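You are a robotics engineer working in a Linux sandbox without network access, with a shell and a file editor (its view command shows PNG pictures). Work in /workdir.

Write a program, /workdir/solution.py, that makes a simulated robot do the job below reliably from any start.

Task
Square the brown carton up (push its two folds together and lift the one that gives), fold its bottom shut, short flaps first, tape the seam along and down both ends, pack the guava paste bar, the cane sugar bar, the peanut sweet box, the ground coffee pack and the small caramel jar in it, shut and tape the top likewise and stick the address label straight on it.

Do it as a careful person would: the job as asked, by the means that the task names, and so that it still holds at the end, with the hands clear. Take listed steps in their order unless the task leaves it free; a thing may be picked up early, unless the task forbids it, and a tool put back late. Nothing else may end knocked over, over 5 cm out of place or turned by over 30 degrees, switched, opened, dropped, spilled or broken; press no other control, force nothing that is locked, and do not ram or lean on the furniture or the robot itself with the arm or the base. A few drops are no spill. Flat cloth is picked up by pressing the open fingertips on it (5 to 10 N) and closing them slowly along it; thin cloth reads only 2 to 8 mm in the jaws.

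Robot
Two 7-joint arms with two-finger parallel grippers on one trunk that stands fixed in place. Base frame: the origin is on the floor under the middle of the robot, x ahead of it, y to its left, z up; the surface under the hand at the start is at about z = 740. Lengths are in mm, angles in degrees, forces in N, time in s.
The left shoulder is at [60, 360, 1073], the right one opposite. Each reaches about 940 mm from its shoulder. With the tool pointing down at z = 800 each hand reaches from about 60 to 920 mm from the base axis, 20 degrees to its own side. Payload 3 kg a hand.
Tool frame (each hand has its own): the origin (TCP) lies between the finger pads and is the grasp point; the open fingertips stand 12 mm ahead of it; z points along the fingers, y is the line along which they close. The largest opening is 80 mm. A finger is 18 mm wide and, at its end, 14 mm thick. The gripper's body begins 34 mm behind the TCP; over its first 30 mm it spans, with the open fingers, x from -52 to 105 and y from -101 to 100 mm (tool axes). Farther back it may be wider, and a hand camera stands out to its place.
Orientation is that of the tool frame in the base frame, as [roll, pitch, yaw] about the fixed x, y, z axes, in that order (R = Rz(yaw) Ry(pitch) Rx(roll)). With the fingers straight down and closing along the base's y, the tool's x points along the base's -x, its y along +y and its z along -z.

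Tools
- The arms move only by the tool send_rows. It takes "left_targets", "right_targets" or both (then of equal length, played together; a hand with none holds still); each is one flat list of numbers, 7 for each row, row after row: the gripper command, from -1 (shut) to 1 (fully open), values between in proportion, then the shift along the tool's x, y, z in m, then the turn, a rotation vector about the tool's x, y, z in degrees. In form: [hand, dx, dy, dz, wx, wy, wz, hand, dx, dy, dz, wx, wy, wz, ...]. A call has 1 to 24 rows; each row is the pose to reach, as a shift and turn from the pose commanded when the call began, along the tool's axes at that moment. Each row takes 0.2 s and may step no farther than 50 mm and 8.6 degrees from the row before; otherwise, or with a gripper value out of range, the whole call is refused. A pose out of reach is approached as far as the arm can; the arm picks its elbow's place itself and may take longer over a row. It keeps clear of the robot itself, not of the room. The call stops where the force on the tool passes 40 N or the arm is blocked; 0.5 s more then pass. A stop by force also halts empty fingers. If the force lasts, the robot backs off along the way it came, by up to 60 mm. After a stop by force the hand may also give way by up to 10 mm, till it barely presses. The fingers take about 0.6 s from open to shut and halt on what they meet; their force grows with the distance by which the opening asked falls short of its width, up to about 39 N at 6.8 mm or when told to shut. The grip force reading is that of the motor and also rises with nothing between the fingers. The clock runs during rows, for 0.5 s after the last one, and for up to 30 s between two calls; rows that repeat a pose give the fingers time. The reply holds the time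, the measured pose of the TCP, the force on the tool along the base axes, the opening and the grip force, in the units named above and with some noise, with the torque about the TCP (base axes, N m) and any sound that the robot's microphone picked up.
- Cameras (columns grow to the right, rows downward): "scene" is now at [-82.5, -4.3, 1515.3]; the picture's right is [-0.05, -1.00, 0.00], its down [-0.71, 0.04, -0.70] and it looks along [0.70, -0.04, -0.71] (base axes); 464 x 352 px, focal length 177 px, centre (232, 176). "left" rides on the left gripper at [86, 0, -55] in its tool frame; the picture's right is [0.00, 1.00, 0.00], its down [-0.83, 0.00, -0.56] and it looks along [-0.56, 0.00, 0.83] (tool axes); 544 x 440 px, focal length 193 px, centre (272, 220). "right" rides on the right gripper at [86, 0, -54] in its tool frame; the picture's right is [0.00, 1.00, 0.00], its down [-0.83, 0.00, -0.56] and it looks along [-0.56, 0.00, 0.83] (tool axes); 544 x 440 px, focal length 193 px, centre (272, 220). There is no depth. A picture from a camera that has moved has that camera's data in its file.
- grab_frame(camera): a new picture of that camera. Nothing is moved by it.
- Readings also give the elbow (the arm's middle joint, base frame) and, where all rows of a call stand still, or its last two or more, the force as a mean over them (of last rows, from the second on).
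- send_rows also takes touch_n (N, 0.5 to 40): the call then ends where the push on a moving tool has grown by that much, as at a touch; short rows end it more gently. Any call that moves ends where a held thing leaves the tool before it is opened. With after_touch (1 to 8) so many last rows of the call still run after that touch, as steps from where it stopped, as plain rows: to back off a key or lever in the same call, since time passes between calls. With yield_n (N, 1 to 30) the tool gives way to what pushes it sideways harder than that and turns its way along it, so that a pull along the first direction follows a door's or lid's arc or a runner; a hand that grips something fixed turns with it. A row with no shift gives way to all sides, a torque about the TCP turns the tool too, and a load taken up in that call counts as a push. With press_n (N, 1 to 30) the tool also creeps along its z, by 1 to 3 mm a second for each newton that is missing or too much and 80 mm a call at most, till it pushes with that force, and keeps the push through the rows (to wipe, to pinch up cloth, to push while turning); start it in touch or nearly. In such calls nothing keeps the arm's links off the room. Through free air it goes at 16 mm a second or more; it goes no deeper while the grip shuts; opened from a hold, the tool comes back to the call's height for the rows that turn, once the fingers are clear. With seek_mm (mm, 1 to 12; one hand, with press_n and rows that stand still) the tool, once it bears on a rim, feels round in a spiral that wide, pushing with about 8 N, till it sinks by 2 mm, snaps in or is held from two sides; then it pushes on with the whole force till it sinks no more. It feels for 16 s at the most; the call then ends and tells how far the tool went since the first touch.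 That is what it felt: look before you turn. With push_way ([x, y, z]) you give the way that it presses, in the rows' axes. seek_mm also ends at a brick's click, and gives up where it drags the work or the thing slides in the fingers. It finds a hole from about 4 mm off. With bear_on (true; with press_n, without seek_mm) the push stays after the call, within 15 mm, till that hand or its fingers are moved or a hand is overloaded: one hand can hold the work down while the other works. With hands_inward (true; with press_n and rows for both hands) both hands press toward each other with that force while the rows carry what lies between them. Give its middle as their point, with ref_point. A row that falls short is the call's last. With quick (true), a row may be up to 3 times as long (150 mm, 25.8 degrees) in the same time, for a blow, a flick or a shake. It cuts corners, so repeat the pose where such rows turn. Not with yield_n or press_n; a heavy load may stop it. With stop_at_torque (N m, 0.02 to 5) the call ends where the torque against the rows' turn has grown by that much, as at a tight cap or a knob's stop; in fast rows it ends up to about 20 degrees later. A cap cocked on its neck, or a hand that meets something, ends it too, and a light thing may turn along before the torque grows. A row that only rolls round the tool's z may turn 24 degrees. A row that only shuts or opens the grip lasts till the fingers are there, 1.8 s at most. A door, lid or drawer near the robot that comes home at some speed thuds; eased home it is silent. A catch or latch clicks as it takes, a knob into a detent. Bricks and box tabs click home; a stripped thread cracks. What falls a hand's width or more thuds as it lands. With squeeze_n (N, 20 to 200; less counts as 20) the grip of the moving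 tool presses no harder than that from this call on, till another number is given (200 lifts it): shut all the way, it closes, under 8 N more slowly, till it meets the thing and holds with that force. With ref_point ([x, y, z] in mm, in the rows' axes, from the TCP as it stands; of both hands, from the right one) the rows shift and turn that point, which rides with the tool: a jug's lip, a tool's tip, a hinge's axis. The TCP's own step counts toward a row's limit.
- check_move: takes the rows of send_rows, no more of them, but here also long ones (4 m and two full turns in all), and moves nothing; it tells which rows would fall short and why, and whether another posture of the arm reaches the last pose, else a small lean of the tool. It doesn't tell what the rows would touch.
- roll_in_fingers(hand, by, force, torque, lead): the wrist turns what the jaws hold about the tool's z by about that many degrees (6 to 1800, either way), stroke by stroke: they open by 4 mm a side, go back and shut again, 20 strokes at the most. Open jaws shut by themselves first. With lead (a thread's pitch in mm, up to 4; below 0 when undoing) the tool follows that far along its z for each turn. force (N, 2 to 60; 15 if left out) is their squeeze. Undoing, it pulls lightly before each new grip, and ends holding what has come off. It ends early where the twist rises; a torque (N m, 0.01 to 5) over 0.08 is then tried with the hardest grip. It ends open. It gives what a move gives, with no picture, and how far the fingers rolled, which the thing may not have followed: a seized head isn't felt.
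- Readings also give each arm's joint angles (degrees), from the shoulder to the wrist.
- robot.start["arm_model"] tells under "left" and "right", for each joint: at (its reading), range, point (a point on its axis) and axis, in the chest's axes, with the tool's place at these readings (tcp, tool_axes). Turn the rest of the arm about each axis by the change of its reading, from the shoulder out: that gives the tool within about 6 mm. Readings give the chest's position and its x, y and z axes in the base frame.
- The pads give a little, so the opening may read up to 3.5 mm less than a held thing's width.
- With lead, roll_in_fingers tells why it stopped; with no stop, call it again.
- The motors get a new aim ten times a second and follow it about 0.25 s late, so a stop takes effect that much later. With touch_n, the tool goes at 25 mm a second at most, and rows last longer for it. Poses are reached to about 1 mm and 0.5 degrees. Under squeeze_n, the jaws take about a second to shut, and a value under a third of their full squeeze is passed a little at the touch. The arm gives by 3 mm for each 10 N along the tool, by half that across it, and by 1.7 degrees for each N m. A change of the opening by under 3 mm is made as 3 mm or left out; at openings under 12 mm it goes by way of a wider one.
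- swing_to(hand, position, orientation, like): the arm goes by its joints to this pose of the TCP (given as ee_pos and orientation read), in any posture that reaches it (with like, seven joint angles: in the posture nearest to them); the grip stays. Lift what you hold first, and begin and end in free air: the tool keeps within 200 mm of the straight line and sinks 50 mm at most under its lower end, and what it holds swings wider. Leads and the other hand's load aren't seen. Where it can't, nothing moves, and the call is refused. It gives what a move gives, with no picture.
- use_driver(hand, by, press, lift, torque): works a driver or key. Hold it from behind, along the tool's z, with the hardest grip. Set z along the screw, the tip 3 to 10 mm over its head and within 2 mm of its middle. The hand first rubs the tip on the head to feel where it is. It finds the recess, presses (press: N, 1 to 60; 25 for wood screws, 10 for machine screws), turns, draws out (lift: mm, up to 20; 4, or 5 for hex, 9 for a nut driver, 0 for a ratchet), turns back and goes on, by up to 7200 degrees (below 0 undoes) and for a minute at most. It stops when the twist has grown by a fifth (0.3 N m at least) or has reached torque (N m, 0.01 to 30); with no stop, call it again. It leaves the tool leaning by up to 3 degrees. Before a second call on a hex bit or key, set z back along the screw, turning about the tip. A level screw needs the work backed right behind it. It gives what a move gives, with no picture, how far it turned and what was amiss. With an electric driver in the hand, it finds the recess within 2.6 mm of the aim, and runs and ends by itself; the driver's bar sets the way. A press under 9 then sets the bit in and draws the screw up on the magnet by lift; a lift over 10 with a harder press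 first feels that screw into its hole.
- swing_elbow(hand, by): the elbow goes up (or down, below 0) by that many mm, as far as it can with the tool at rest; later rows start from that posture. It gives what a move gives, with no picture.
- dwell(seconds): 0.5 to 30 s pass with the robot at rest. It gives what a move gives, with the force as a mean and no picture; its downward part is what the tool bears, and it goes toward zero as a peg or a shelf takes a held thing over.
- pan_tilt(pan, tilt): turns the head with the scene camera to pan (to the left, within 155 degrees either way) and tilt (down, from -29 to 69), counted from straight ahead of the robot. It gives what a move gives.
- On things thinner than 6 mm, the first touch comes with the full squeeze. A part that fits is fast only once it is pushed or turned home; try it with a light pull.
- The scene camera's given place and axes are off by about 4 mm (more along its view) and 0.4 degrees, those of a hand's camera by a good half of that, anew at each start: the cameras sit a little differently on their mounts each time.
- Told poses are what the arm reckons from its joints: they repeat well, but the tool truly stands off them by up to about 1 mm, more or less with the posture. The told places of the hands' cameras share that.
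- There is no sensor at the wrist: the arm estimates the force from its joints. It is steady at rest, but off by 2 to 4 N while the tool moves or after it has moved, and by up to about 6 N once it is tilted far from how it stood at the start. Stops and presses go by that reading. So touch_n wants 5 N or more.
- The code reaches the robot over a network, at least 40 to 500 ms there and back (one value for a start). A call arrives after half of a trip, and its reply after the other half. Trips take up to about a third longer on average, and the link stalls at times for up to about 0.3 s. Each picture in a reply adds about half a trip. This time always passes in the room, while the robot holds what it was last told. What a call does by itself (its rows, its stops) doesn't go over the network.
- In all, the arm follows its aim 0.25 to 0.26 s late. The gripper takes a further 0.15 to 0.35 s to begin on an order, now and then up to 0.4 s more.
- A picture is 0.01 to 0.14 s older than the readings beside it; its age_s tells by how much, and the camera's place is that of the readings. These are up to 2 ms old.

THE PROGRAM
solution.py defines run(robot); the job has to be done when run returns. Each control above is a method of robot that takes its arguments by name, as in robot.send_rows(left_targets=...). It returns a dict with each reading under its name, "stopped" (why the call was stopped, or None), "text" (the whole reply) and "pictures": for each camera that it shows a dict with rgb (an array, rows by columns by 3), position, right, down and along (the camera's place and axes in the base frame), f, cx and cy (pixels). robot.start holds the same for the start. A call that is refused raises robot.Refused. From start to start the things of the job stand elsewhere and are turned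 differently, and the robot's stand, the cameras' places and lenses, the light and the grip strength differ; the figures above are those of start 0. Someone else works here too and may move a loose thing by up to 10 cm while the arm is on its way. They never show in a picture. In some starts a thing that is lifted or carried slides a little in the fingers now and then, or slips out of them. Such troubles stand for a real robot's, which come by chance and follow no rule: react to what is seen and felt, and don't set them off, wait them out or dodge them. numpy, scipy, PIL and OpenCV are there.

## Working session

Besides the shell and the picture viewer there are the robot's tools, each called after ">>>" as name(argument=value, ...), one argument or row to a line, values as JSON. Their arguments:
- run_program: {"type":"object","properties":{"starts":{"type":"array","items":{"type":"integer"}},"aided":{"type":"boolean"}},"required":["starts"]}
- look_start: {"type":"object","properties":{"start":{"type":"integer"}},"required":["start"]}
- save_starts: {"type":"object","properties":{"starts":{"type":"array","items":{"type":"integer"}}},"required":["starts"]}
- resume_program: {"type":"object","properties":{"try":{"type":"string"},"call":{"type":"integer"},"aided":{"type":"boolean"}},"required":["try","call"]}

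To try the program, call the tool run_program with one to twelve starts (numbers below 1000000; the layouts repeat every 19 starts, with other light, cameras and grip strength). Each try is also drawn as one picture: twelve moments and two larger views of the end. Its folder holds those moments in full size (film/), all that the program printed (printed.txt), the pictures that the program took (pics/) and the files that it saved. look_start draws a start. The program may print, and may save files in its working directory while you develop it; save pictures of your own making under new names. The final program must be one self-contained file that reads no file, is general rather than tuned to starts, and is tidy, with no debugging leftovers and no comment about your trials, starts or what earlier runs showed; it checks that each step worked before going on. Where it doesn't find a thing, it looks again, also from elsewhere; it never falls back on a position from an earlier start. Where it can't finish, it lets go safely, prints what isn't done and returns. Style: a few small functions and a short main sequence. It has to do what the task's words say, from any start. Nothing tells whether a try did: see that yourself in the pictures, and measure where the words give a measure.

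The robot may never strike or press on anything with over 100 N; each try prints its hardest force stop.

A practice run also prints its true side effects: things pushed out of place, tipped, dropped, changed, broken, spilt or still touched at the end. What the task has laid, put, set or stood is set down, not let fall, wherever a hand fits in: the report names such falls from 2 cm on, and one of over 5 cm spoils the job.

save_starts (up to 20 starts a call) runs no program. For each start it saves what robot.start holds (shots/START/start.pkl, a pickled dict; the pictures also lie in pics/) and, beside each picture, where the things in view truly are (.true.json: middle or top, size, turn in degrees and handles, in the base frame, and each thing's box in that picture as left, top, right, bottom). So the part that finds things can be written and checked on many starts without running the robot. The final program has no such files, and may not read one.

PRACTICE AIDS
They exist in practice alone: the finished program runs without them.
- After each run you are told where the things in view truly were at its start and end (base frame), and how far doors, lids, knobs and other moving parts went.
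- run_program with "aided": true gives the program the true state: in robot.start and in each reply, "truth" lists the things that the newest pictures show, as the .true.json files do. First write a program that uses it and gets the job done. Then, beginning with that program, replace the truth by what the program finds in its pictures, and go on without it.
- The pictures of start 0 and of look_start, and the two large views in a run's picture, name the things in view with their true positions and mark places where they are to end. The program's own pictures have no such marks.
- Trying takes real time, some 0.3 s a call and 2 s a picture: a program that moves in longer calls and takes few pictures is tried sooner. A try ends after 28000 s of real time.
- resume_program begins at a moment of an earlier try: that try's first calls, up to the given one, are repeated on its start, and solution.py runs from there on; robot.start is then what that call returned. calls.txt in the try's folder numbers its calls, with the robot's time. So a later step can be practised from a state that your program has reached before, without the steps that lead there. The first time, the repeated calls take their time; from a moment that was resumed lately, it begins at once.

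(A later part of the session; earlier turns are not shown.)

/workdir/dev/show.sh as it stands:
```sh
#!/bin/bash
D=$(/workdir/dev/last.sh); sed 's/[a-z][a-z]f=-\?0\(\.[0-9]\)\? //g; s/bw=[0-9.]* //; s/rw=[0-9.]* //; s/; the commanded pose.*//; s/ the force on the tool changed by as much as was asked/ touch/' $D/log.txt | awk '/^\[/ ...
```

```bash
cd /workdir/dev; ls; ls p; cat p/a_core.py
```

```text
col.py
cst.py
e1.py
e10.py
e11.py
e12.py
e13.py
e14.py
e15.py
e2.py
e3.py
e4.py
e5.py
e6.py
e7.py
e8.py
e8tape.py
e9.py
fl.py
fp.py
geo.py
kin.py
last.sh
lay.json
lib0.py
log.txt
mk.sh
mklay.py
mont.py
p
pk.py
ps.py
sh.sh
show.sh
sq.py
t1.py
t2.py
tail.py
tp.py
vt1.py
a_core.py
b_shapes.py
c_see.py
"""Make up a carton, pack it, tape it shut and label it with a two-armed robot.

Lengths are in mm, angles in degrees and forces in N, in the robot's base frame.
A way point is (position, rotation, jaw opening); a None or missing entry stays as it is.
"""
from collections import namedtuple
from dataclasses import dataclass, replace
from itertools import product

import cv2
import numpy as np
from scipy.spatial.transform import Rotation

X, Y, Z = np.eye(3)
TABLE = 740.0
SIDES = {"left": 1, "right": -1}
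SHOULDERS = {hand: np.array([60.0, 360 * side, 1073]) for hand, side in SIDES.items()}


class Failed(Exception):
    """A step did not work."""


class Slipped(Failed):
    """The thing in the jaws has left them."""


def require(condition, complaint):
    if not condition:
        raise Failed(complaint)


# ---------------------------------------------------------------- geometry

def vec(*values):
    return np.array(values, float)


def unit(v):
    return v / np.linalg.norm(v)


def cs(angle):
    return np.cos(np.radians(angle)), np.sin(np.radians(angle))


def heading(yaw):
    return vec(*cs(yaw), 0)


def bearing(v):
    return np.degrees(np.arctan2(v[1], v[0]))


def turn(axis, angle):
    return Rotation.from_rotvec(axis * np.radians(angle)).as_matrix()


def frame(z, x):
    """Axes with that z, and x as near to the given one as it can be."""
    z = unit(z)
    x = unit(x - z * (x @ z))
    return np.column_stack([x, np.cross(z, x), z])


def down(camera, pitch=0.0, roll=0.0):
    """Fingers down, the camera toward a level direction and raised by pitch."""
    c, s = cs(pitch)
    return turn(camera, roll) @ frame(s * camera - c * Z, camera)


def raised(point, height):
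    return (point[0] + height * Z, *point[1:])


def steps(start, end, step):
    return np.linspace(start, end, int(np.ceil(abs(end - start) / step)) + 1)


# ---------------------------------------------------------------- the arms

class Arms:
    """Leads the hands through way points and keeps the newest readings."""

    def __init__(self, robot):
        self.robot, self.last, self.sounds = robot, robot.start, []
        self.aim = {hand: (*self.pose(hand), 0 if self.last[hand + "_finger_force"] > 8
                           else self.width(hand)) for hand in SIDES}

    def pose(self, hand):
        angles = self.last[hand + "_orientation"]
        return (vec(*self.last[hand + "_ee_pos"]),
                Rotation.from_euler("xyz", angles, degrees=True).as_matrix())

    def force(self, hand):
        return vec(*self.last[hand + "_force"])

    def width(self, hand):
        return min(80.0, self.last[hand + "_width"])

    def call(self, tool, hands, **arguments):
        """Use a tool that moves. True if it ended at a touch that was asked for."""
        self.last = getattr(self.robot, tool)(**arguments)
        text, stopped = self.last["text"], self.last["stopped"] or ""
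        for line in text.splitlines():
            if line.startswith("heard:"):
                self.sounds += line[6:].replace(",", " ").split()
        for hand in hands:
            self.aim[hand] = (*self.pose(hand), self.aim[hand][2])
        if "left the tool" in stopped:
            raise Slipped("it slipped out of the fingers")
        if "touch" in stopped and "touch_n" in arguments:
            return True
        require(not stopped, stopped)
        require("out of reach" not in text, "a pose was out of reach")
        return False

    def play(self, paths, **options):
        """Send way points, one for each row, as one call."""
        before = dict(self.aim)
        for hand, path in paths.items():
            origin, axes, _ = before[hand]
            options[hand + "_targets"] = [round(float(value), 6) for p, R, opening in path for value in (
                opening / 40 - 1, *axes.T @ (p - origin) / 1000,
                *Rotation.from_matrix(axes.T @ R).as_rotvec(degrees=True))]
            self.aim[hand] = path[-1]
        if self.call("send_rows", paths, **options):
            return True
        for hand, path in paths.items():
            p, R, opening = path[-1]
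            there, force = self.pose(hand)[0], self.force(hand)
            if "press_n" in options:
                way = before[hand][1] @ options.get("push_way", Z)
                self.aim[hand] = (there + way * max(0, -force @ way) / 2.7, R, opening)
            elif np.linalg.norm(there - p) < 15 and (
                    np.linalg.norm(p - before[hand][0]) < 60 or np.linalg.norm(force) > 5):
                self.aim[hand] = path[-1]
        return False

    def move(self, left=None, right=None, step=35.0, swivel=7.5, **options):
        """Go through way points in straight lines, step and swivel being the most for a row."""
        goals = {hand: way if isinstance(way, list) else [way]
                 for hand, way in (("left", left), ("right", right)) if way is not None}
        paths = {hand: [self.aim[hand]] for hand in goals}
        for i in range(max(map(len, goals.values()))):
            legs = {}
            for hand, way in goals.items():
                start, given = paths[hand][-1], (*way[min(i, len(way) - 1)], None, None)
                p, R, opening = (old if new is None else new for old, new in zip(start, given))
                legs[hand] = (start, p - start[0], Rotation.from_matrix(start[1].T @ R).as_rotvec(), opening)
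            rows = int(np.ceil(max(max(1, np.linalg.norm(shift) / step, np.degrees(np.linalg.norm(spin)) / swivel)
                                   for _, shift, spin, _ in legs.values()) - 1e-6))
            for (hand, (start, shift, spin, opening)), k in product(legs.items(), np.arange(1, rows + 1) / rows):
                paths[hand].append((start[0] + k * shift, start[1] @ Rotation.from_rotvec(k * spin).as_matrix(), opening))
        return any(self.play({hand: path[i:i + 24] for hand, path in paths.items()}, **options)
                   for i in range(1, len(paths[hand]), 24))

    def shift(self, hand, by, **options):
        return self.move(**{hand: (self.aim[hand][0] + by,)}, **options)

    def grip(self, hand, opening):
        self.move(**{hand: [(None, None, opening)] * 5})

    def press(self, hand, force, way, rows=8, **options):
        """Creep along a direction until the hand pushes with that force."""
        way = [float(value) for value in self.aim[hand][1].T @ way]
        self.play({hand: [self.aim[hand]] * rows}, press_n=force, push_way=way, **options)

    def swing(self, hand, position, rotation, like=None):
        """Go to a pose in free air by the joints, which also puts the elbow up again."""
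        if like is None:
            wrist = position - 200 * rotation[:, 2] - SHOULDERS[hand]
            azimuth = -SIDES[hand] * bearing(wrist)
            last = azimuth + SIDES[hand] * bearing(-rotation[:, 0])
            like = [azimuth, 25, 0, 105, 0, 60, (last + 225) % 360 - 225]
        angles = Rotation.from_matrix(rotation).as_euler("xyz", degrees=True)
        target = dict(hand=hand, position=position.tolist(), orientation=angles.tolist(),
                      like=[float(value) for value in like])
        try:
            self.call("swing_to", [hand], **target)
        except self.robot.Refused:
            between = (self.aim[hand][0] + position) / 2
            self.move(**{hand: (vec(*between[:2], max(between[2], position[2]) + 80),)})
            self.call("swing_to", [hand], **target)

    def elbow(self, hand, height):
        self.call("swing_elbow", [], hand=hand, by=float(height - self.last[hand + "_elbow"][2]))

    def park(self, *hands):
        for hand in hands or SIDES:
            self.swing(hand, vec(620, 330 * SIDES[hand], 1100), down(-X))
```

```bash
cd /workdir/dev; cat p/b_shapes.py; cat p/c_see.py; cat vt1.py
```

```text
# ---------------------------------------------------------------- shapes

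Block = namedtuple("Block", "middle half axes")
CORNERS = np.array(list(product((-1, 1), repeat=3)), float)


def block(middle, size, axes=np.eye(3)):
    return Block(vec(*middle), vec(*size) / 2, axes)


def drum(middle, diameter, height):
    return [block(middle, (diameter, 0.27 * diameter, height), turn(Z, a)) for a in range(0, 180, 30)]


def placed(blocks, origin, axes):
    return [Block(origin + axes @ b.middle, b.half, axes @ b.axes) for b in blocks]


def corners(b):
    return b.middle + (CORNERS * b.half) @ b.axes.T


def skin(b, spacing=12):
    """Points spread over a block's faces."""
    grid = np.array(list(product(*(steps(-h, h, spacing) for h in b.half))))
    return b.middle + grid[np.isclose(abs(grid), b.half).any(1)] @ b.axes.T


def gap(points, blocks):
    """The least distance from points to blocks, below 0 where they enter one."""
    beyond = [abs((points - b.middle) @ b.axes) - b.half for b in blocks]
    return min(((np.linalg.norm(np.maximum(d, 0), axis=1) + np.minimum(d.max(1), 0)).min() for d in beyond),
               default=np.inf)


HAND = np.vstack([skin(b) for b in (
    block((0, 0, -72), (56, 200, 76)), block((-37, 0, -63), (30, 30, 43)),
    block((88, 0, -63), (33, 20, 43)), block((0, 0, -180), (90, 90, 140)))])
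FINGER = skin(block((0, 0, -11), (18, 14, 46)), 8)


def room(way, blocks):
    """How far a hand keeps from blocks at these way points."""
    return min(gap(np.vstack([HAND, FINGER + (opening / 2 + 7) * Y, FINGER - (opening / 2 + 7) * Y]) @ R.T + p, blocks)
               for p, R, opening in way)


def roomiest(options, clearance, enough):
    """The first option that leaves room enough, else the one that leaves most."""
    return max(options, key=lambda option: min(enough, clearance(option)))


def nearest_first(wanted, low, high, step=5):
    return sorted(steps(low, high, step), key=lambda value: abs(value - wanted))


@dataclass(frozen=True)
class Thing:
    """A rigid thing on the table, with its shape about a point of the table's top."""
    x: float
    y: float
    yaw: float
    shape: list

    def at(self, along, across, height):
        return vec(self.x, self.y, TABLE) + turn(Z, self.yaw) @ (along, across, height)

    def blocks(self):
        return placed(self.shape, self.at(0, 0, 0), turn(Z, self.yaw))


END, SIDE, WALL, FLAP, CARD = 122.0, 86.5, 101.0, 85.0, 4.0
RIMS = {"lying": TABLE, "bottom up": TABLE + FLAP + WALL + 1, "upright": TABLE + WALL + 2}


@dataclass(frozen=True)
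class Carton:
    """The carton. Standing, u runs along its seam and w to the left of that; lying, u runs through it.

    corner is the angle between its walls. near and far (short), left and right (long) are the
    angles of the upper flaps: 0 straight up, 90 shut, below 0 spread outward.
    """
    x: float
    y: float
    yaw: float
    stance: str
    corner: float = 90.0
    near: float = 0.0
    far: float = 0.0
    left: float = 0.0
    right: float = 0.0

    @property
    def u(self):
        return heading(self.yaw)

    @property
    def w(self):
        return heading(self.yaw + 90)

    def at(self, u, w, z):
        """A point by its place from the middle of the rim (lying: of the table under the carton)."""
        return vec(self.x, self.y, RIMS[self.stance] + z) + u * self.u + w * self.w

    def blocks(self):
        across = heading(self.corner)
        depth = WALL + (0 if self.stance == "upright" else FLAP)
        parts = [block((0, 0, 2 - depth), (2 * END, 2 * SIDE, CARD))] if self.stance == "upright" else []
        for foot, along, half, sunk, angle in (
                (-END * X, across, SIDE, CARD, self.near), (END * X, -across, SIDE, CARD, self.far),
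                (SIDE * across, X, END, 0, self.left), (-SIDE * across, -X, END, 0, self.right)):
            wall = frame(Z, along)
            flap = turn(along, angle) @ wall
            parts += [block(foot - depth / 2 * Z, (2 * half, CARD, depth), wall),
                      block(foot - sunk * Z + FLAP / 2 * flap[:, 2], (2 * half - 6, CARD, FLAP), flap)]
        if self.stance == "lying":
            return placed(parts, self.at(-WALL / 2, 0, 4 + SIDE * across[1]), frame(-self.u, -self.w))
        return placed(parts, self.at(0, 0, 0), turn(Z, self.yaw))


def bar(length, width, height):
    return [block((0, 0, height / 2), (length, width, height))]


GOODS = {"ground coffee pack": (95, 52, 38), "peanut sweet box": (90, 45, 34), "guava paste bar": (95, 48, 32),
         "cane sugar bar": (85, 50, 28), "small caramel jar": (52, 52, 60)}
JAR = "small caramel jar"
GUN_RED = [block((4, 0, 29), (124, 22, 28)), *drum((129.5, 29.5, 56), 76, 4)]
GUN = [GUN_RED[0], block((150, 22, 29), (170, 124, 58))]
LABEL = [block((0, 0, 75), (114, 76, 0.4))]
FEEDER = [block((26, 0, 37.5), (118, 120, 75)), *LABEL]


# ---------------------------------------------------------------- seeing

def above(value, level, width):
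    return np.clip((value - level) / width, -1, 1)


def both(*tests):
    return np.min(tests, axis=0)


COLOURS = {
    "card": lambda red, yellow, light: both(above(yellow, 0.17, 0.07), above(red, -0.02, 0.05)),
    "gun": lambda red, yellow, light: both(above(red, 0.55, 0.15), above(-yellow, -0.3, 0.1)),
    "label": lambda red, yellow, light: both(above(light, 0.3, 0.2), above(-yellow, -0.1, 0.05)),
    "guava paste bar": lambda red, yellow, light: both(above(red, 0.3, 0.15), above(-yellow, -0.25, 0.1)),
    "cane sugar bar": lambda red, yellow, light: both(above(light, 0.35, 0.15), above(-yellow, -0.38, 0.08),
                                                      above(-red, -0.2, 0.08)),
    "ground coffee pack": lambda red, yellow, light: both(above(-red, 0.16, 0.08), above(yellow, -0.02, 0.05)),
    "peanut sweet box": lambda red, yellow, light: above(yellow - red, 0.3, 0.12),
    JAR: lambda red, yellow, light: both(above(yellow - red, 0.3, 0.12), above(light, 0.1, 0.1)),
}


class View:
    """A hand camera's picture as redness, yellowness and lightness, counted from those of the table."""

    def __init__(self, picture):
        self.picture = picture
        rgb = cv2.GaussianBlur(np.float32(picture["rgb"]), (0, 0), 0.6)
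        r, g, b = np.log(rgb[:int(picture["cy"] + 0.25 * picture["f"])] + 4).transpose(2, 0, 1)
        self.tints = np.dstack([r - g, g - b, (r + g + b) / 3])
        table = self.sample(self.tints, plane(TABLE, 10), np.nan).reshape(-1, 3)
        table = table[np.isfinite(table[:, 0])]
        dull = table[:, 0] + table[:, 1]
        self.tints -= np.median(table[dull <= np.percentile(dull, 40)], axis=0)

    def project(self, points):
        """Columns and rows, whole numbers being the pixels' middles."""
        p = self.picture
        right, low, depth = ((points - p["position"]) @ vec(*p[axis]) for axis in ("right", "down", "along"))
        scale = p["f"] / np.maximum(depth, 1)
        return np.stack([p["cx"] - 0.5 + right * scale, p["cy"] - 0.5 + low * scale], -1)

    def sample(self, image, points, outside=0.0):
        return cv2.remap(image, np.float32(self.project(points)), None, cv2.INTER_LINEAR, borderValue=(outside,) * 3)

    def evidence(self, colour):
        """From -1 to 1 for each pixel: how well it has that colour."""
        return np.float32(COLOURS[colour](*self.tints.transpose(2, 0, 1)))


def plane(height, spacing, xs=(520, 970)):
    """A grid over the table's working part, at a height."""
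    x, y = np.meshgrid(np.arange(*xs, spacing), np.arange(-700, 680, spacing), indexing="ij")
    return np.dstack([x, y, np.full(x.shape, height)])


def outline(shape, polygons):
    mask = np.zeros(shape, np.uint8)
    for points in polygons:
        cv2.fillConvexPoly(mask, cv2.convexHull(np.int32(np.clip(points, -1e4, 1e4) * 16)), 1, shift=4)
    return mask


def fit(views, colour, thing, **strides):
    """Adjust the named fields of a thing until its outline covers its colour in all views.

    Gives the thing and the share of its outline that has the colour.
    """
    maps = [cv2.resize(view.evidence(colour), None, fx=2, fy=2) for view in views]

    def cover(candidate):
        points = np.array([corners(b) for b in candidate.blocks()])
        masks = [outline(image.shape, 2 * view.project(points) + 0.5) for view, image in zip(views, maps)]
        areas = [cv2.countNonZero(mask) for mask in masks]
        return sum(cv2.mean(image, mask)[0] * area for image, mask, area in zip(maps, masks, areas)), sum(areas)

    best = cover(thing)
    for scale in (1, 1 / 2, 1 / 4, 1 / 8, 1 / 16, 1 / 32):
        for _ in range(12):
            before = best
            for (name, stride), sign in product(strides.items(), (1, -1)):
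                candidate = replace(thing, **{name: getattr(thing, name) + sign * scale * stride})
                score = cover(candidate)
                if score[0] > best[0]:
                    thing, best = candidate, score
            if best is before:
                break
    return thing, (1 + best[0] / max(best[1], 1)) / 2


def search(view, colour, shape, yaws, hidden=(), xs=(520, 970), spacing=4):
    """Slide a shape over the table at these yaws: where it fits its colour best, and how well."""
    grid = plane(TABLE + max(corners(b)[:, 2].max() for b in shape), spacing, xs)
    found = np.maximum(view.evidence(colour), 0)
    found[outline(found.shape, [view.project(corners(b)) for b in hidden]) > 0] = 0
    found = view.sample(found, grid)
    reach = int(max(np.linalg.norm(corners(b)[:, :2], axis=1).max() for b in shape) / spacing) + 5
    best = (-np.inf, None)
    for yaw in yaws:
        inner = outline((2 * reach + 1,) * 2, [corners(b)[:, 1::-1] / spacing + reach
                                               for b in placed(shape, np.zeros(3), turn(Z, yaw))])
        ring = cv2.dilate(inner, np.ones((7, 7))) - inner
        score = cv2.filter2D(found, -1, inner / inner.sum() - ring / ring.sum(), borderType=cv2.BORDER_CONSTANT)
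        if score.max() > best[0]:
            best = (score.max(), Thing(*grid.reshape(-1, 3)[score.argmax(), :2], yaw, shape))
    return best[1], best[0]


import sys,json,time,pickle
for f in ('a_core','b_shapes','c_see'): exec(open(f'/workdir/dev/p/{f}.py').read())
np.set_printoptions(precision=1,suppress=True,linewidth=200)
L=json.load(open('/workdir/dev/lay.json'))
def pic(f):
    c=json.load(open(f[:-4]+'.json')); c={k:np.array(v) for k,v in c.items()}; c['rgb']=cv2.imread(f)[...,::-1]; return c
def draw(v,things,name=None,colour=None):
    im=np.ascontiguousarray(v.picture['rgb'][...,::-1]).copy()
    if colour: e=v.evidence(colour); im[:len(e)]=(im[:len(e)]*.5+(e[...,None]+1)*60).astype(np.uint8)
    for t in things:
        m=outline(im.shape[:2],[v.project(corners(b)) for b in t.blocks()])
        cv2.drawContours(im,cv2.findContours(m,cv2.RETR_LIST,cv2.CHAIN_APPROX_NONE)[0],-1,(0,255,0),1)
    if name: cv2.imwrite(name,im)
    return im
if __name__=='__main__':
  for s in range(19):
    l=L[str(s)]; V={c:View(pic(f'/workdir/shots/{s}/pics/000_{c}.png')) for c in ('left','right')}; t0=time.time()
    o=f'{s:2d}'
    t,q=max((search(v,'card',bar(272,412,12),range(-30,31,10)) for v in V.values()),key=lambda r:r[1])
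    c,q2=fit(list(V.values()),'card',Carton(t.x,t.y,t.yaw,'lying',2),x=16,y=16,yaw=6)
    o+=f" flat {vec(c.x,c.y,c.yaw)-l['flat']} {q:.2f} {q2:.2f}"
    t,q=search(V['right'],'gun',GUN_RED,range(-180,180,10)); t,q2=fit([V['right']],'gun',t,x=8,y=8,yaw=6); o+=f" gun {vec(t.x,t.y,t.yaw)-l['gun']} {q:.2f} {q2:.2f}"
    t,q=search(V['right'],'label',LABEL,range(-60,61,10)); t,q2=fit([V['right']],'label',t,x=8,y=8,yaw=6); o+=f" lab {vec(t.x,t.y,t.yaw)-l['label']} {q:.2f} {q2:.2f}"
    print(o,'%.1fs'%(time.time()-t0))
```

```bash
cd /workdir/dev; cat sq.py fl.py; cat mk.sh last.sh sh.sh
```

```text
RL=rot('z',-90)@DOWN; RR=rot('z',90)@DOWN
def V(*a): return np.array(a,float)
def cs(d): return np.cos(np.radians(d)),np.sin(np.radians(d))
def T(b,name): return next(t for t in b.last['truth'] if t['name']==name)
def hold(b,h,n,rows=4,**kw):
    return b.play({h:[(*b.cmd[h],b.grip[h])]*rows},press_n=n,**kw)
def drag17(b):
    b.go(left=[((680,110,900),DOWN,.5),((680,110,775),)], right=[((680,-130,900),DOWN,.5),((680,-130,775),)])
    b.go(left=((680,110,762.5),),right=((680,-130,764),))
    pl,pr=b.cmd['left'][0],b.cmd['right'][0]
    b.go(left=(pl+(-125,-35,0),),right=(pr+(-125,-35,0),),step=15)
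    b.go(left=((555,75,860),),right=((555,-165,860),))
def square(b,x,y):
    "x,y: middle of the flat carton"
    b.go(left=[((x,y+220,860),RL,.25),((x,y+220,753.5),)],right=[((x,y-220,860),RR,.25),((x,y-220,753.5),)])
    def tips(th):
        c,s=cs(th); fold=y+205+np.interp(th,[2,28,60],[0,5,-50])
        push=np.interp(th,[2,8,20,45,90],[15,15,3,1,1])
        l=V(x,fold+max(9,54-55*c/s)-push,753.5)
        r=V(x,fold-240-170*c-9-2*s+push,747.5+170*s-np.interp(th,[20,60],[0,12]))
        return (l,RL,.25),(r,RR,.25)
    l,r=tips(2); b.go(left=(l[0]+(0,14,0),),right=(r[0]+(0,-14,0),),step=4); brief(b,'squeeze'); ang(b)
    way=list(RR.T@V(0,1,0))
    hold(b,'right',27,8,push_way=way); brief(b,'press'); ang(b)
    for dz in (8,12,20,25):
        b.go(right=(b.cmd['right'][0]+(0,0,dz),),step=dz/6,press_n=27,push_way=way); brief(b,'lift'); ang(b)
    for ths in ((30,35,40,45),(50,55,60,65,70,75,80,85,88)):
        w=[tips(t) for t in ths]; b.play({'left':[k[0] for k in w],'right':[k[1] for k in w]}); brief(b,'arc%d'%ths[-1]); ang(b)
    hold(b,'right',12,10,bear_on=True); brief(b,'bear'); ang(b)
    p=b.cmd['left'][0]; mid=b.pose('right')[0][1]+130
    b.go(left=[(p+(0,20,20),),((x,p[1]+20,960),),((x,mid+60,960),),((x,mid+60,935),)]); brief(b,'ltop'); ang(b)
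    hold(b,'left',12,8,bear_on=True); brief(b,'bear'); ang(b)
    p=b.cmd['right'][0]
    b.go(right=[(p+(0,-15,15),),((x,p[1]-15,950),),((x,mid-80,950),),((x,mid-80,935),)])
    hold(b,'right',12,8,bear_on=True); brief(b,'bear'); ang(b)
    b.go(left=[(b.cmd['left'][0]+(0,0,40),),((x-30,mid+330,1020),)])
    p=b.pose('right')[0]
    def arc(th): 
        c,s=cs(th); return p+170*V(0,-c,s-1)
    def rel(ths,n):
        d=b.cmd['right'][0]-arc(ths[0])
        b.play({'right':[(arc(t)+d,RR,.25) for t in ths]},press_n=n); brief(b,str(ths[-1]),'r'); ang(b)
    rel(range(90,137,2),12)
    p=b.pose('right')[0]
    b.go(right=[(p+(0,-30,45),),(p+(0,-30,120),)],step=10); ang(b)
    b.last=b.r.dwell(seconds=2); b.snap('scene'); ang(b)
def stand(b,x,y,to,yaw=0):
    "x,y: middle of the top wall of the lying tube"
    R=frame((1,0,0),(0,-1,0)); p=V(x-136+15,y,915)
    b.go(right=[((x-150,y,1050),DOWN,0),(p+(-80,0,80),R),(p+(-40,0,0),),(p,)]); brief(b,'at flap','r')
    b.go(right=(p,R,-1)); b.play({'right':[(p,R,-1)]*4}); brief(b,'pinch','r'); ang(b)
    b.go(right=(p+(0,0,170),),step=25); brief(b,'lift','r'); b.snap('scene'); ang(b)
    R1=rot('y',90)@R
    q=V(to[0],to[1],1085)+rot('z',yaw)@V(0,-86,0)
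    b.go(right=[(q+(0,60,0),R1),(q,rot('z',yaw)@DOWN)]); brief(b,'hang','r'); b.snap('scene'); ang(b)
    b.go(right=(q+(0,0,-1085+740+272-15+5),),step=10); brief(b,'down','r'); b.snap('scene'); ang(b)
    b.go(right=(None,None,-.3)); b.go(right=(b.cmd['right'][0]+(0,0,80),)); b.snap('scene'); ang(b)
X,Y,Z=np.eye(3)
def rep(b,tag,hs=('left','right')):
    log(f'[{tag}]',b.last['t'],*[f'{h[0]}:F{np.round(b.force(h)).astype(int)} {np.round(b.pose(h)[0]).astype(int)}' for h in hs]); ang(b)
def qs(b): log('[q]',*[np.round(b.last[h+'_joint angles']).astype(int) for h in ('left','right')])
def lean(out,deg,cam=1):
    "tool down, leaning toward out by deg, camera toward cam*out"
    c,s=cs(deg); return frame(-c*Z-s*out,cam*out)
def onflap(H,out,phi,R,side=1,r=66,g=.25):
    c,s=cs(phi); d=c*Z-s*out; n=side*(c*out+s*Z)
    return (H+r*d+(2+9*abs(n@R[:,0]))*n-12*R[:,2],R,g)
def up(w,dz): return (w[0]+(0,0,dz),)+w[1:]
class Box:
    def __init__(s,c,yaw): s.c=V(*c); s.yaw=yaw; s.R=rot('z',yaw); s.u,s.w=s.R[:,0],s.R[:,1]
    def __call__(s,*p): return s.c+s.R@V(*p)
def splay(b,B):
    P=lambda sg,t: onflap(B(0,sg*86.5,0),sg*B.w,t,lean(sg*B.w,0),-1)
    both=lambda ts,dz=0: dict(left=[up(P(1,t),dz) for t in ts],right=[up(P(-1,t),dz) for t in ts])
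    w=both([12],70)
    b.swing('left',B(0,200,170),w['left'][0][1]); b.swing('right',B(0,-200,170),w['right'][0][1]); qs(b)
    b.go(**w); b.go(**both([12]+list(range(8,-101,-6)))); rep(b,'splay')
    b.go(**both([-80,-60,-40])); b.go(**both([-40],90)); b.snap('scene'); rep(b,'rel')
def shorts(b,B,top=125):
    def P(sg,t): return onflap(B(sg*122,0,-4),sg*B.u,t,lean(sg*B.u,np.interp(t,[0,60,105,135],[-8 if sg>0 else 15,12,15,2])),r=np.interp(t,[0,90,135,150],[68,58,50,44]))
    both=lambda ts,dz=0: dict(left=[up(P(-1,t),dz) for t in ts],right=[up(P(1,t),dz) for t in ts])
    w=both([-10],60)
    b.go(left=(B(-120,150,160),w['left'][0][1]),right=(B(120,-150,160),w['right'][0][1]))
    b.go(**w); b.go(**both([-10])); b.go(**both(range(-10,106,5))); rep(b,'short105')
    b.go(**both(list(range(110,top+1,5)))); rep(b,'short'); qs(b)
    b.go(**both(range(top,40,-10))); b.go(left=[up(P(-1,45),60),(B(-120,100,150),)],right=[up(P(1,45),60),(B(120,-150,150),)]); b.snap('scene'); rep(b,'rel')
def longs(b,B):
    P=lambda sg,t: onflap(B(0,sg*86.5,0),sg*B.w,t,lean(sg*B.w,np.interp(t,[-60,0,60],[10,25,45])),r=np.interp(t,[0,60],[66,52]))
    Rh=lean(B.w,0)
    b.go(left=(B(0,100,150),Rh,1),right=(B(0,-190,150),)+P(-1,-66)[1:])
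    b.go(left=[(B(0,40,130),),(B(0,40,55),)],right=[(B(0,-190,60),),(B(0,-190,20),)])
    b.go(left=(B(0,40,7),),step=8); rep(b,'hold')
    b.go(right=[P(-1,t) for t in range(-66,1,6)]); rep(b,'r0')
    for t in (24,48,72): b.go(right=[P(-1,k) for k in range(t-18,t+1,6)]); rep(b,'r%d'%t)
    b.go(right=[P(-1,t) for t in (78,84,90,93)]); rep(b,'r90'); qs(b)
    b.go(left=[(B(0,45,70),),(B(0,100,130),),(B(0,190,130),)+P(1,-66)[1:],(B(0,190,20),)]); rep(b,'left off')
    b.go(left=[P(1,t) for t in range(-66,1,6)]); rep(b,'l0')
    b.go(left=[P(1,t) for t in range(6,55,6)]); rep(b,'l54')
    b.go(left=[P(1,t) for t in (60,66,72,78,84,90,93,93,93)]); rep(b,'l90'); qs(b)
    both=lambda ts,dz=0: dict(left=[up(P(1,t),dz) for t in ts],right=[up(P(-1,t),dz) for t in ts])
    b.go(**both(range(80,10,-10))); b.go(left=(B(0,150,150),),right=(B(0,-150,150),)); b.snap('scene'); rep(b,'rel')
def centre(b):
    t=T(b,'brown carton inside'); a=V(*T(b,'brown carton back wall')['centre']); c=V(*t['top']); yaw=(t['yaw']+90)%180-90
    u=rot('z',yaw)[:,0]; c=c+u*((a-c)@u)/2; c[2]=a[2]+51; log(c,yaw)
    return Box(c,yaw)
#!/bin/bash
cd /workdir/dev; cat "$@" > ../solution.py; python3 -m py_compile ../solution.py && echo built
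#!/bin/bash
ls -d /workdir/runs/*/ | sort -V | tail -${1:-1} | head -1
#!/bin/bash
cd /workdir/dev; ./show.sh 900 | tail -n +${1:-1} | sed 's/body \[[^]]*\] yaw [^ ]* tilt [^ ]* //g; s/stops so far: [0-9]*, the hardest at [0-9]* N//; s/ tilt  */ /g; s/inside/in/g; s/(the readings are from after the stop)//; s/out of reach, approached as far as the arm can/OOR/;s/  */ /g' | cut -c1-${2:-260}
```

```bash
cd /workdir/dev; cat tp.py fp.py pk.py; cat e13.py e14.py e15.py
```

```text
GA=50; FL=rot('z',180); GQ=rot('y',-26)@DOWN@FL; ROLLER=GQ.T@V(233-GA,-31,0)
def gunpose(B,u,z,g):
    c,s=cs(g); R=frame(-B.w,-s*B.u-c*Z)@GQ
    return (B(u,0,z)-R@ROLLER,R,-1)
def shut(b,h): b.play({h:[(*b.cmd[h],-1)]*5})
def pick_gun(b,h,yaw,shift=25):
    G=rot('z',yaw); R=G@DOWN@FL; p=V(*h)+GA*G[:,0]
    b.swing('right',p+(0,0,260),R); b.go(right=(p+(0,0,50),R,0))
    if shift:
        b.go(right=(p+(0,0,16),),step=10); shut(b,'right')
        p=p+shift*G[:,1]; b.go(right=(p+(0,0,17),),step=8); b.go(right=(None,None,0)); b.snap('right')
    b.go(right=(p,G@GQ),step=6); brief(b,'gun','r'); b.snap('right'); shut(b,'right')
    b.go(right=(p+(0,0,30),),step=8); b.go(right=(p+(0,0,300),)); brief(b,'gun','r'); b.snap('right')
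def look(b,eye,at,up=(0,0,-1),h='left'):
    p,R=b.cam_pose(V(*eye),at,up); b.go(**{h:(p,R)}); b.snap(h)
def rl(b,B,tag):
    p,R=b.pose('right'); log(f'[{tag}]',b.last['t'],'roller',B.R.T@(p+R@ROLLER-B.c),'F',B.R.T@b.force('right'),'T',np.round(B.R.T@b.last['right_wrist_torque'],2),'L',B.R.T@b.force('left'),b.last['right_width'],[x for x in b.last['text'].split('\n') if 'ound' in x or 'hear' in x]); ang(b)
def roll(b,B,ws,tag,step=8,**kw):
    b.go(right=[gunpose(B,*w) for w in ws],step=step,**kw); rl(b,B,tag)
def proll(b,B,ws,n,way,tag,step=8):
    "rows relative: keeps the offset that press_n has built up"
    w0=gunpose(B,*ws[0]); d=b.cmd['right'][0]-w0[0]; d=way*(d@way)
    b.go(right=[(gunpose(B,*w)[0]+d,)+gunpose(B,*w)[1:] for w in ws],step=step,press_n=n,push_way=list(b.cmd['right'][1].T@way)); rl(b,B,tag)
def gun(b,B):
    b.snap('left'); b.snap('scene')
    try: t=T(b,'red tape gun')
    except StopIteration: return
    p,R=b.pose('right'); G=R@GQ.T
    log('    gun h',G.T@(V(*t['handles'][0])-p)+(GA,0,0),'c',G.T@(V(*t['centre'])-p)-(93-GA,21,0),t['yaw'],t['tilt'],b.last['right_finger_force'])
def elbow(b,z):
    b.last=b.r.swing_elbow(hand='right',by=float(z-b.last['right_elbow'][2])); log('[elbow]',b.last['right_elbow'],np.round(b.last['right_joint angles']),b.last['stopped'],[x for x in b.last['text'].split('\n') if not x.startswith(('t:','left_','right_','chest','head'))])
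def arc(u0,z0,sg,phis,gs,pens):
    return [(u0+sg*(13-d)*cs(f)[1],z0+(13-d)*cs(f)[0],g) for f,g,d in zip(phis,gs,pens)]
def tape(b,B,ez=1120):
    GM=70 if B.c[2]>900 else 64
    p,R,_=gunpose(B,175,-50,62)
    b.go(right=[((780,-290,1130),gunpose(B,0,0,0)[1])]); qs(b); log(p)
    b.swing('right',(*p[:2],1050),R,[-40,62,55,70,35,45,-35]); qs(b); log(b.last['right_elbow'])
    Rh=lean(-B.u,10)
    b.go(left=[(B(-70,120,170),Rh,1),(B(-70,0,120),),(B(-70,0,75),)]); b.go(left=(B(-70,0,19),),step=8); rep(b,'h1')
    hold(b,'left',24,10,bear_on=True,push_way=list(Rh.T@-Z)); rep(b,'hold'); qs(b)
    roll(b,B,[(175,-50,62),(152,-50,62)],'near',20); qs(b)
    b.go(right=gunpose(B,120,-50,62),touch_n=5,step=3); rl(b,B,'touch')
    p,R=b.pose('right'); u0=(p+R@ROLLER-B.c)@B.u; u1=u0-271
    roll(b,B,[(u0-5.5,-50,62)]*2+[(u0-5.5,-25,GM-3),(u0-5.5,1,GM)],'up',6)
    roll(b,B,[(u0+2,2,GM),(u0,11,50),(u0-8,18,25)],'hop',12); elbow(b,ez)
    roll(b,B,[(u0-15,18,10)],'hop',12); elbow(b,ez)
    roll(b,B,[(u0-19,18,-4),(u0-19,15,-4)],'hop',12)
    proll(b,B,[(u0-19,15,-4)]*5,10,-Z,'land',10)
    proll(b,B,[(u0-19,15,-4),(25,15,-4)],10,-Z,'top',10); qs(b)
    if b.last['right_width']>23.3: raise Halt()
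    b.go(left=(B(-70,0,40),),step=6)
    Rs=lean(B.w,30)
    b.go(left=[(B(-70,20,80),),(B(-50,90,80),Rs,-.5),(B(20,75,50),)]); b.go(left=(B(20,66,15),),step=6)
    hold(b,'left',20,8,bear_on=True,push_way=list(Rs.T@-Z)); rl(b,B,'hold')
    proll(b,B,[(25,15,-4),(u1+17,15,-4)],10,-Z,'top',10); qs(b)
    roll(b,B,[(u1+15,18,-4),(u1+2,14,-35),(u1-5,-3,-68)],'hop',12); qs(b)
    b.go(right=gunpose(B,u1+15,-3,-68),touch_n=5,step=2.5); rl(b,B,'touch')
    p,R=b.pose('right'); u1=(p+R@ROLLER-B.c)@B.u
    roll(b,B,[(u1+7,-3,-68)]*2+[(u1+7,-52,-70)],'down',6); qs(b)
    return u1
HANDS=(('left',-1),('right',1))
def fpose(sg,c,yaw,roll,lam,gap):
    Q=rot('z',yaw)@rot('x',roll); n=sg*X; co,s=cs(lam)
    R=frame(-(co*n+s*Z),s*n-co*Z)
    return V(*c)+Q@(n*(123.6+9*abs(s)+gap)-12*R[:,2]),Q@R,1
def cpose(sg,c,yaw,roll,lam,gap):
    Q=rot('z',yaw); n=sg*unit((1,-1,0))
    return V(*c)+Q@(sg*V(120,-88.5,0)+n*(9-25+gap))+12*Z,Q@frame(-Z,n),.25
def hug(b,f,ws,gap,**kw):
    ws=np.array(ws,float); ws=[a+(c-a)*k/6 for a,c in zip(ws,ws[1:]) for k in range(1,7)] or ws
    b.go(**{h:[f(sg,w[:3],*w[3:],gap) for w in ws] for h,sg in HANDS},**kw)
def carry(b,f,ws,sq):
    a,e=ws[0],ws[-1]
    hug(b,f,[a],18); hug(b,f,[a],5,step=8); hug(b,f,[a],sq,step=2.5); rep(b,'squeeze')
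    for k in zip(ws,ws[1:]): hug(b,f,k,sq,step=20,turn=6); b.snap('scene'); rep(b,'carried')
    qs(b); hug(b,f,[e],18,step=6)
    hug(b,f,[(*e[:2],1020,*e[3:])],18); b.snap('scene'); rep(b,'off')
def flip(b,B,m):
    x,y=B.c[:2]
    for h,sg in HANDS: b.swing(h,*cpose(sg,(x,y,1020),B.yaw,0,0,18)[:2])
    qs(b); hug(b,cpose,[(x,y,980,B.yaw,0,0)],18); carry(b,cpose,[(x,y,905,B.yaw,0,0),(*m,905,-90,0,0)],-1)
    hug(b,fpose,[(*m,1020,-90,0,8)],25); qs(b)
    carry(b,fpose,[(*m,848,-90,0,8),(*m,950,-90,0,8),(*m,950,-90,-90,0),(*m,950,-90,-180,-8),(*m,840,-90,-180,-8),(*m,821,-90,-180,-8)],-6)
def turn(b,B,to,yaw):
    def P(c,yaw,z): 
        Q=rot('z',yaw); return (V(*c[:2],z)+Q@V(0,-86.5,0),Q@DOWN@FL)
    b.home('left'); b.swing('right',*P(B.c,B.yaw,1030)); b.go(right=P(B.c,B.yaw,980)+(0,)); b.go(right=P(B.c,B.yaw,908)); shut(b,'right'); brief(b,'pinch','r')
    b.go(right=[P(B.c[:2]+(V(*to)-B.c[:2])*k,B.yaw+(yaw-B.yaw)*k,910) for k in np.linspace(0,1,9)],step=12); rep(b,'turned')
    b.go(right=(None,None,0)); b.go(right=P(to,yaw,1030)); b.snap('scene'); rep(b,'off')
def put_gun(b,B,u1,p,yaw):
    roll(b,B,[(u1-15,-52,-55)],'off',6)
    b.go(left=[(B(20,90,100),),((560,350,1150),DOWN)])
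    G=rot('z',yaw); R=G@rot('y',-25)@DOWN@FL
    b.go(right=[gunpose(B,u1-20,50,-70),(B(-120,0,100),rot('z',B.yaw)@GQ),((*p[:2],B.c[2]+70),R),((*p[:2],800),R)]); qs(b)
    b.go(right=((*p[:2],768),),step=6); brief(b,'down','r'); b.go(right=(None,None,0)); b.go(right=((*p[:2],1000),)); b.snap('right'); b.home('right')
def splay2(b,B,out,d,dz,to=-100):
    P=lambda sg,t: onflap(B.c+sg*out*d+(0,0,dz),sg*out,t,lean(sg*out,0),-1)
    sl=1 if out[1]>0 else -1
    both=lambda ts,dz=0: dict(left=[up(P(sl,t),dz) for t in ts],right=[up(P(-sl,t),dz) for t in ts])
    w=both([12],70)
    for h in w: b.swing(h,w[h][0][0]+(0,60 if h=='left' else -60,60),w[h][0][1])
    b.go(**w); b.go(**both([12]+list(range(8,to-1,-6)))); rep(b,'splay')
    b.go(**both([-80,-60,-40])); b.go(**both([-40],90)); b.snap('scene'); rep(b,'rel')
SIZE={'guava paste bar':(95,48,32),'cane sugar bar':(85,50,28),'peanut sweet box':(90,45,34),'ground coffee pack':(95,52,38),'small caramel jar':(52,52,60)}
def tilted(x,pitch,roll=0):
    "tool down with the camera toward x and raised by pitch; rolled about x"
    c,s=cs(pitch); return rot(x,roll)@frame(s*x-c*Z,x)
def goods(b):
    for t in b.last['truth']:
        if t['name'] in SIZE and t['centre'][1]<130: log('      ',t['name'],t['centre'],t['yaw'],t['tilt'])
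def pick(b,name,c,yaw,pitch,roll=0,depth=0):
    L,W,H=SIZE[name]; x=rot('z',yaw)@X; x=x if x@(V(*c,0)-(60,360,0))>0 else -x
    R=tilted(x,pitch,roll); p=V(*c,740+H-depth); g=min(1,(W+24)/40-1)
    b.swing('left',p-R[:,2]*60+(0,0,120),R); b.go(left=[(p-R[:,2]*40,R,g)]); b.go(left=(p,),step=10); brief(b,'at','l'); shut(b,'left'); brief(b,'shut','l')
    b.go(left=(p+(0,0,40),),step=12); b.go(left=(p-R[:,2]*60+(0,0,210),)); b.snap('left'); brief(b,'up','l')
def drop(b,B,name,u,w,z,pitch,roll,cam=1):
    L,W,H=SIZE[name]; R=tilted(cam*B.w,pitch,roll*cam); p=B(u,w,z-B.c[2])
    b.go(left=[((620,250,1020),rot('z',-90)@DOWN),(p*(1,1,0)+(0,0,1000),R),(p+(0,0,70),)]); b.snap('left'); qs(b)
    b.go(left=(p,),touch_n=5,step=5); brief(b,'in','l'); b.snap('left'); b.snap('scene'); ang(b); goods(b)
    b.go(left=(None,None,(W+10)/40-1)); b.go(left=(b.cmd['left'][0]+(0,0,200),)); b.snap('left'); b.snap('scene'); ang(b); goods(b)
def tb(b):
    for c in ('scene','left','right'):
        b.snap(c)
        try: t=T(b,'brown carton inside'); return Box((*t['top'][:2],843),t['yaw']-180+.5)
        except StopIteration: pass
def shorts2(b,B,top=127):
    def P(sg,t): return onflap(B(sg*122,0,-4),sg*B.u,t,lean(sg*B.u,np.interp(t,[-60,0,60,105,135],[0,0,12,15,2])),r=np.interp(t,[0,90,135,150],[68,58,50,44]))
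    both=lambda ts,dz=0: dict(left=[up(P(-1,t),dz) for t in ts],right=[up(P(1,t),dz) for t in ts])
    b.swing('left',B(-215,0,160),P(-1,-66)[1]); b.swing('right',B(215,0,160),P(1,-66)[1]); qs(b); rep(b,'sw')
    b.go(left=(B(-215,0,35),None,.25),right=(B(215,0,35),None,.25)); qs(b); rep(b,'dn')
    for t in (-66,-45,-24): b.go(**both(range(t,t+15,7))); rep(b,str(t+14))
    b.go(**both(range(-10,106,5))); rep(b,'short105')
    b.go(**both(list(range(110,top+1,4)))); rep(b,'short'); qs(b)
    b.go(**both(range(top,40,-10))); b.go(left=[up(P(-1,45),60),(B(-120,100,150),)],right=[up(P(1,45),60),(B(120,-150,150),)]); b.snap('scene'); rep(b,'rel')
def main(b):
    shorts2(b,tb(b)); longs(b,tb(b)); goods(b)
    b.home('left'); b.home('right'); b.snap('scene'); b.snap('right'); ang(b)
def main(b):
    B=Box((633,-28,843),-48.5)
    pick_gun(b,(632,-312,769),3,0)
    u1=tape(b,B,1100)
    for g in (-60,-52,-46,-40): roll(b,B,[(u1+5,-52,g)],'cut',6)
    put_gun(b,B,u1,V(682,-330,769),2); b.home('left'); b.snap('scene'); ang(b)
def lab(b,tag='',cams=('left',)):
    for c in cams: b.snap(c)
    brief(b,tag,'r'); log('    ',[(t['centre'],t['size'],t['yaw'],t['tilt'],t['foot_top_z']) for t in b.last['truth'] if 'address' in t['name']])
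def LP(th,d=X): 
    c,s=cs(th); return frame(c*d-s*Z,np.cross(d,Z))
def main(b):
    b.swing('left',(640,150,950),frame((0,-.34,-.94),Y)); b.go(left=(None,None,-1))
    b.go(right=((620,-400,960),LP(55,Y))); b.go(right=((650,-110,900),)); lab(b,'above',('right',))
    F=V(650,-45,754)
    def A(a,r=110): c,s=cs(a); return (F+r*V(0,-c,s),LP(55,Y))
    b.go(right=A(64,120),step=10); lab(b,'pre',('right',))
    for a in (63,45,30,19):
        b.go(right=A(a,110 if a>40 else 108 if a>25 else 106),step=6); lab(b,'a%d'%a,('right',))
    b.go(right=(None,None,-.6)); b.last=b.r.dwell(seconds=1); lab(b,'open',('right','left'))
    b.go(right=(b.cmd['right'][0]+(0,-20,3),),step=4); lab(b,'back20',('right',))
    b.go(right=(b.cmd['right'][0]+(0,-30,10),),step=4); lab(b,'back50',('right',))
    b.go(right=(b.cmd['right'][0]+(0,-30,80),),step=10); lab(b,'off',('right','left'))
```

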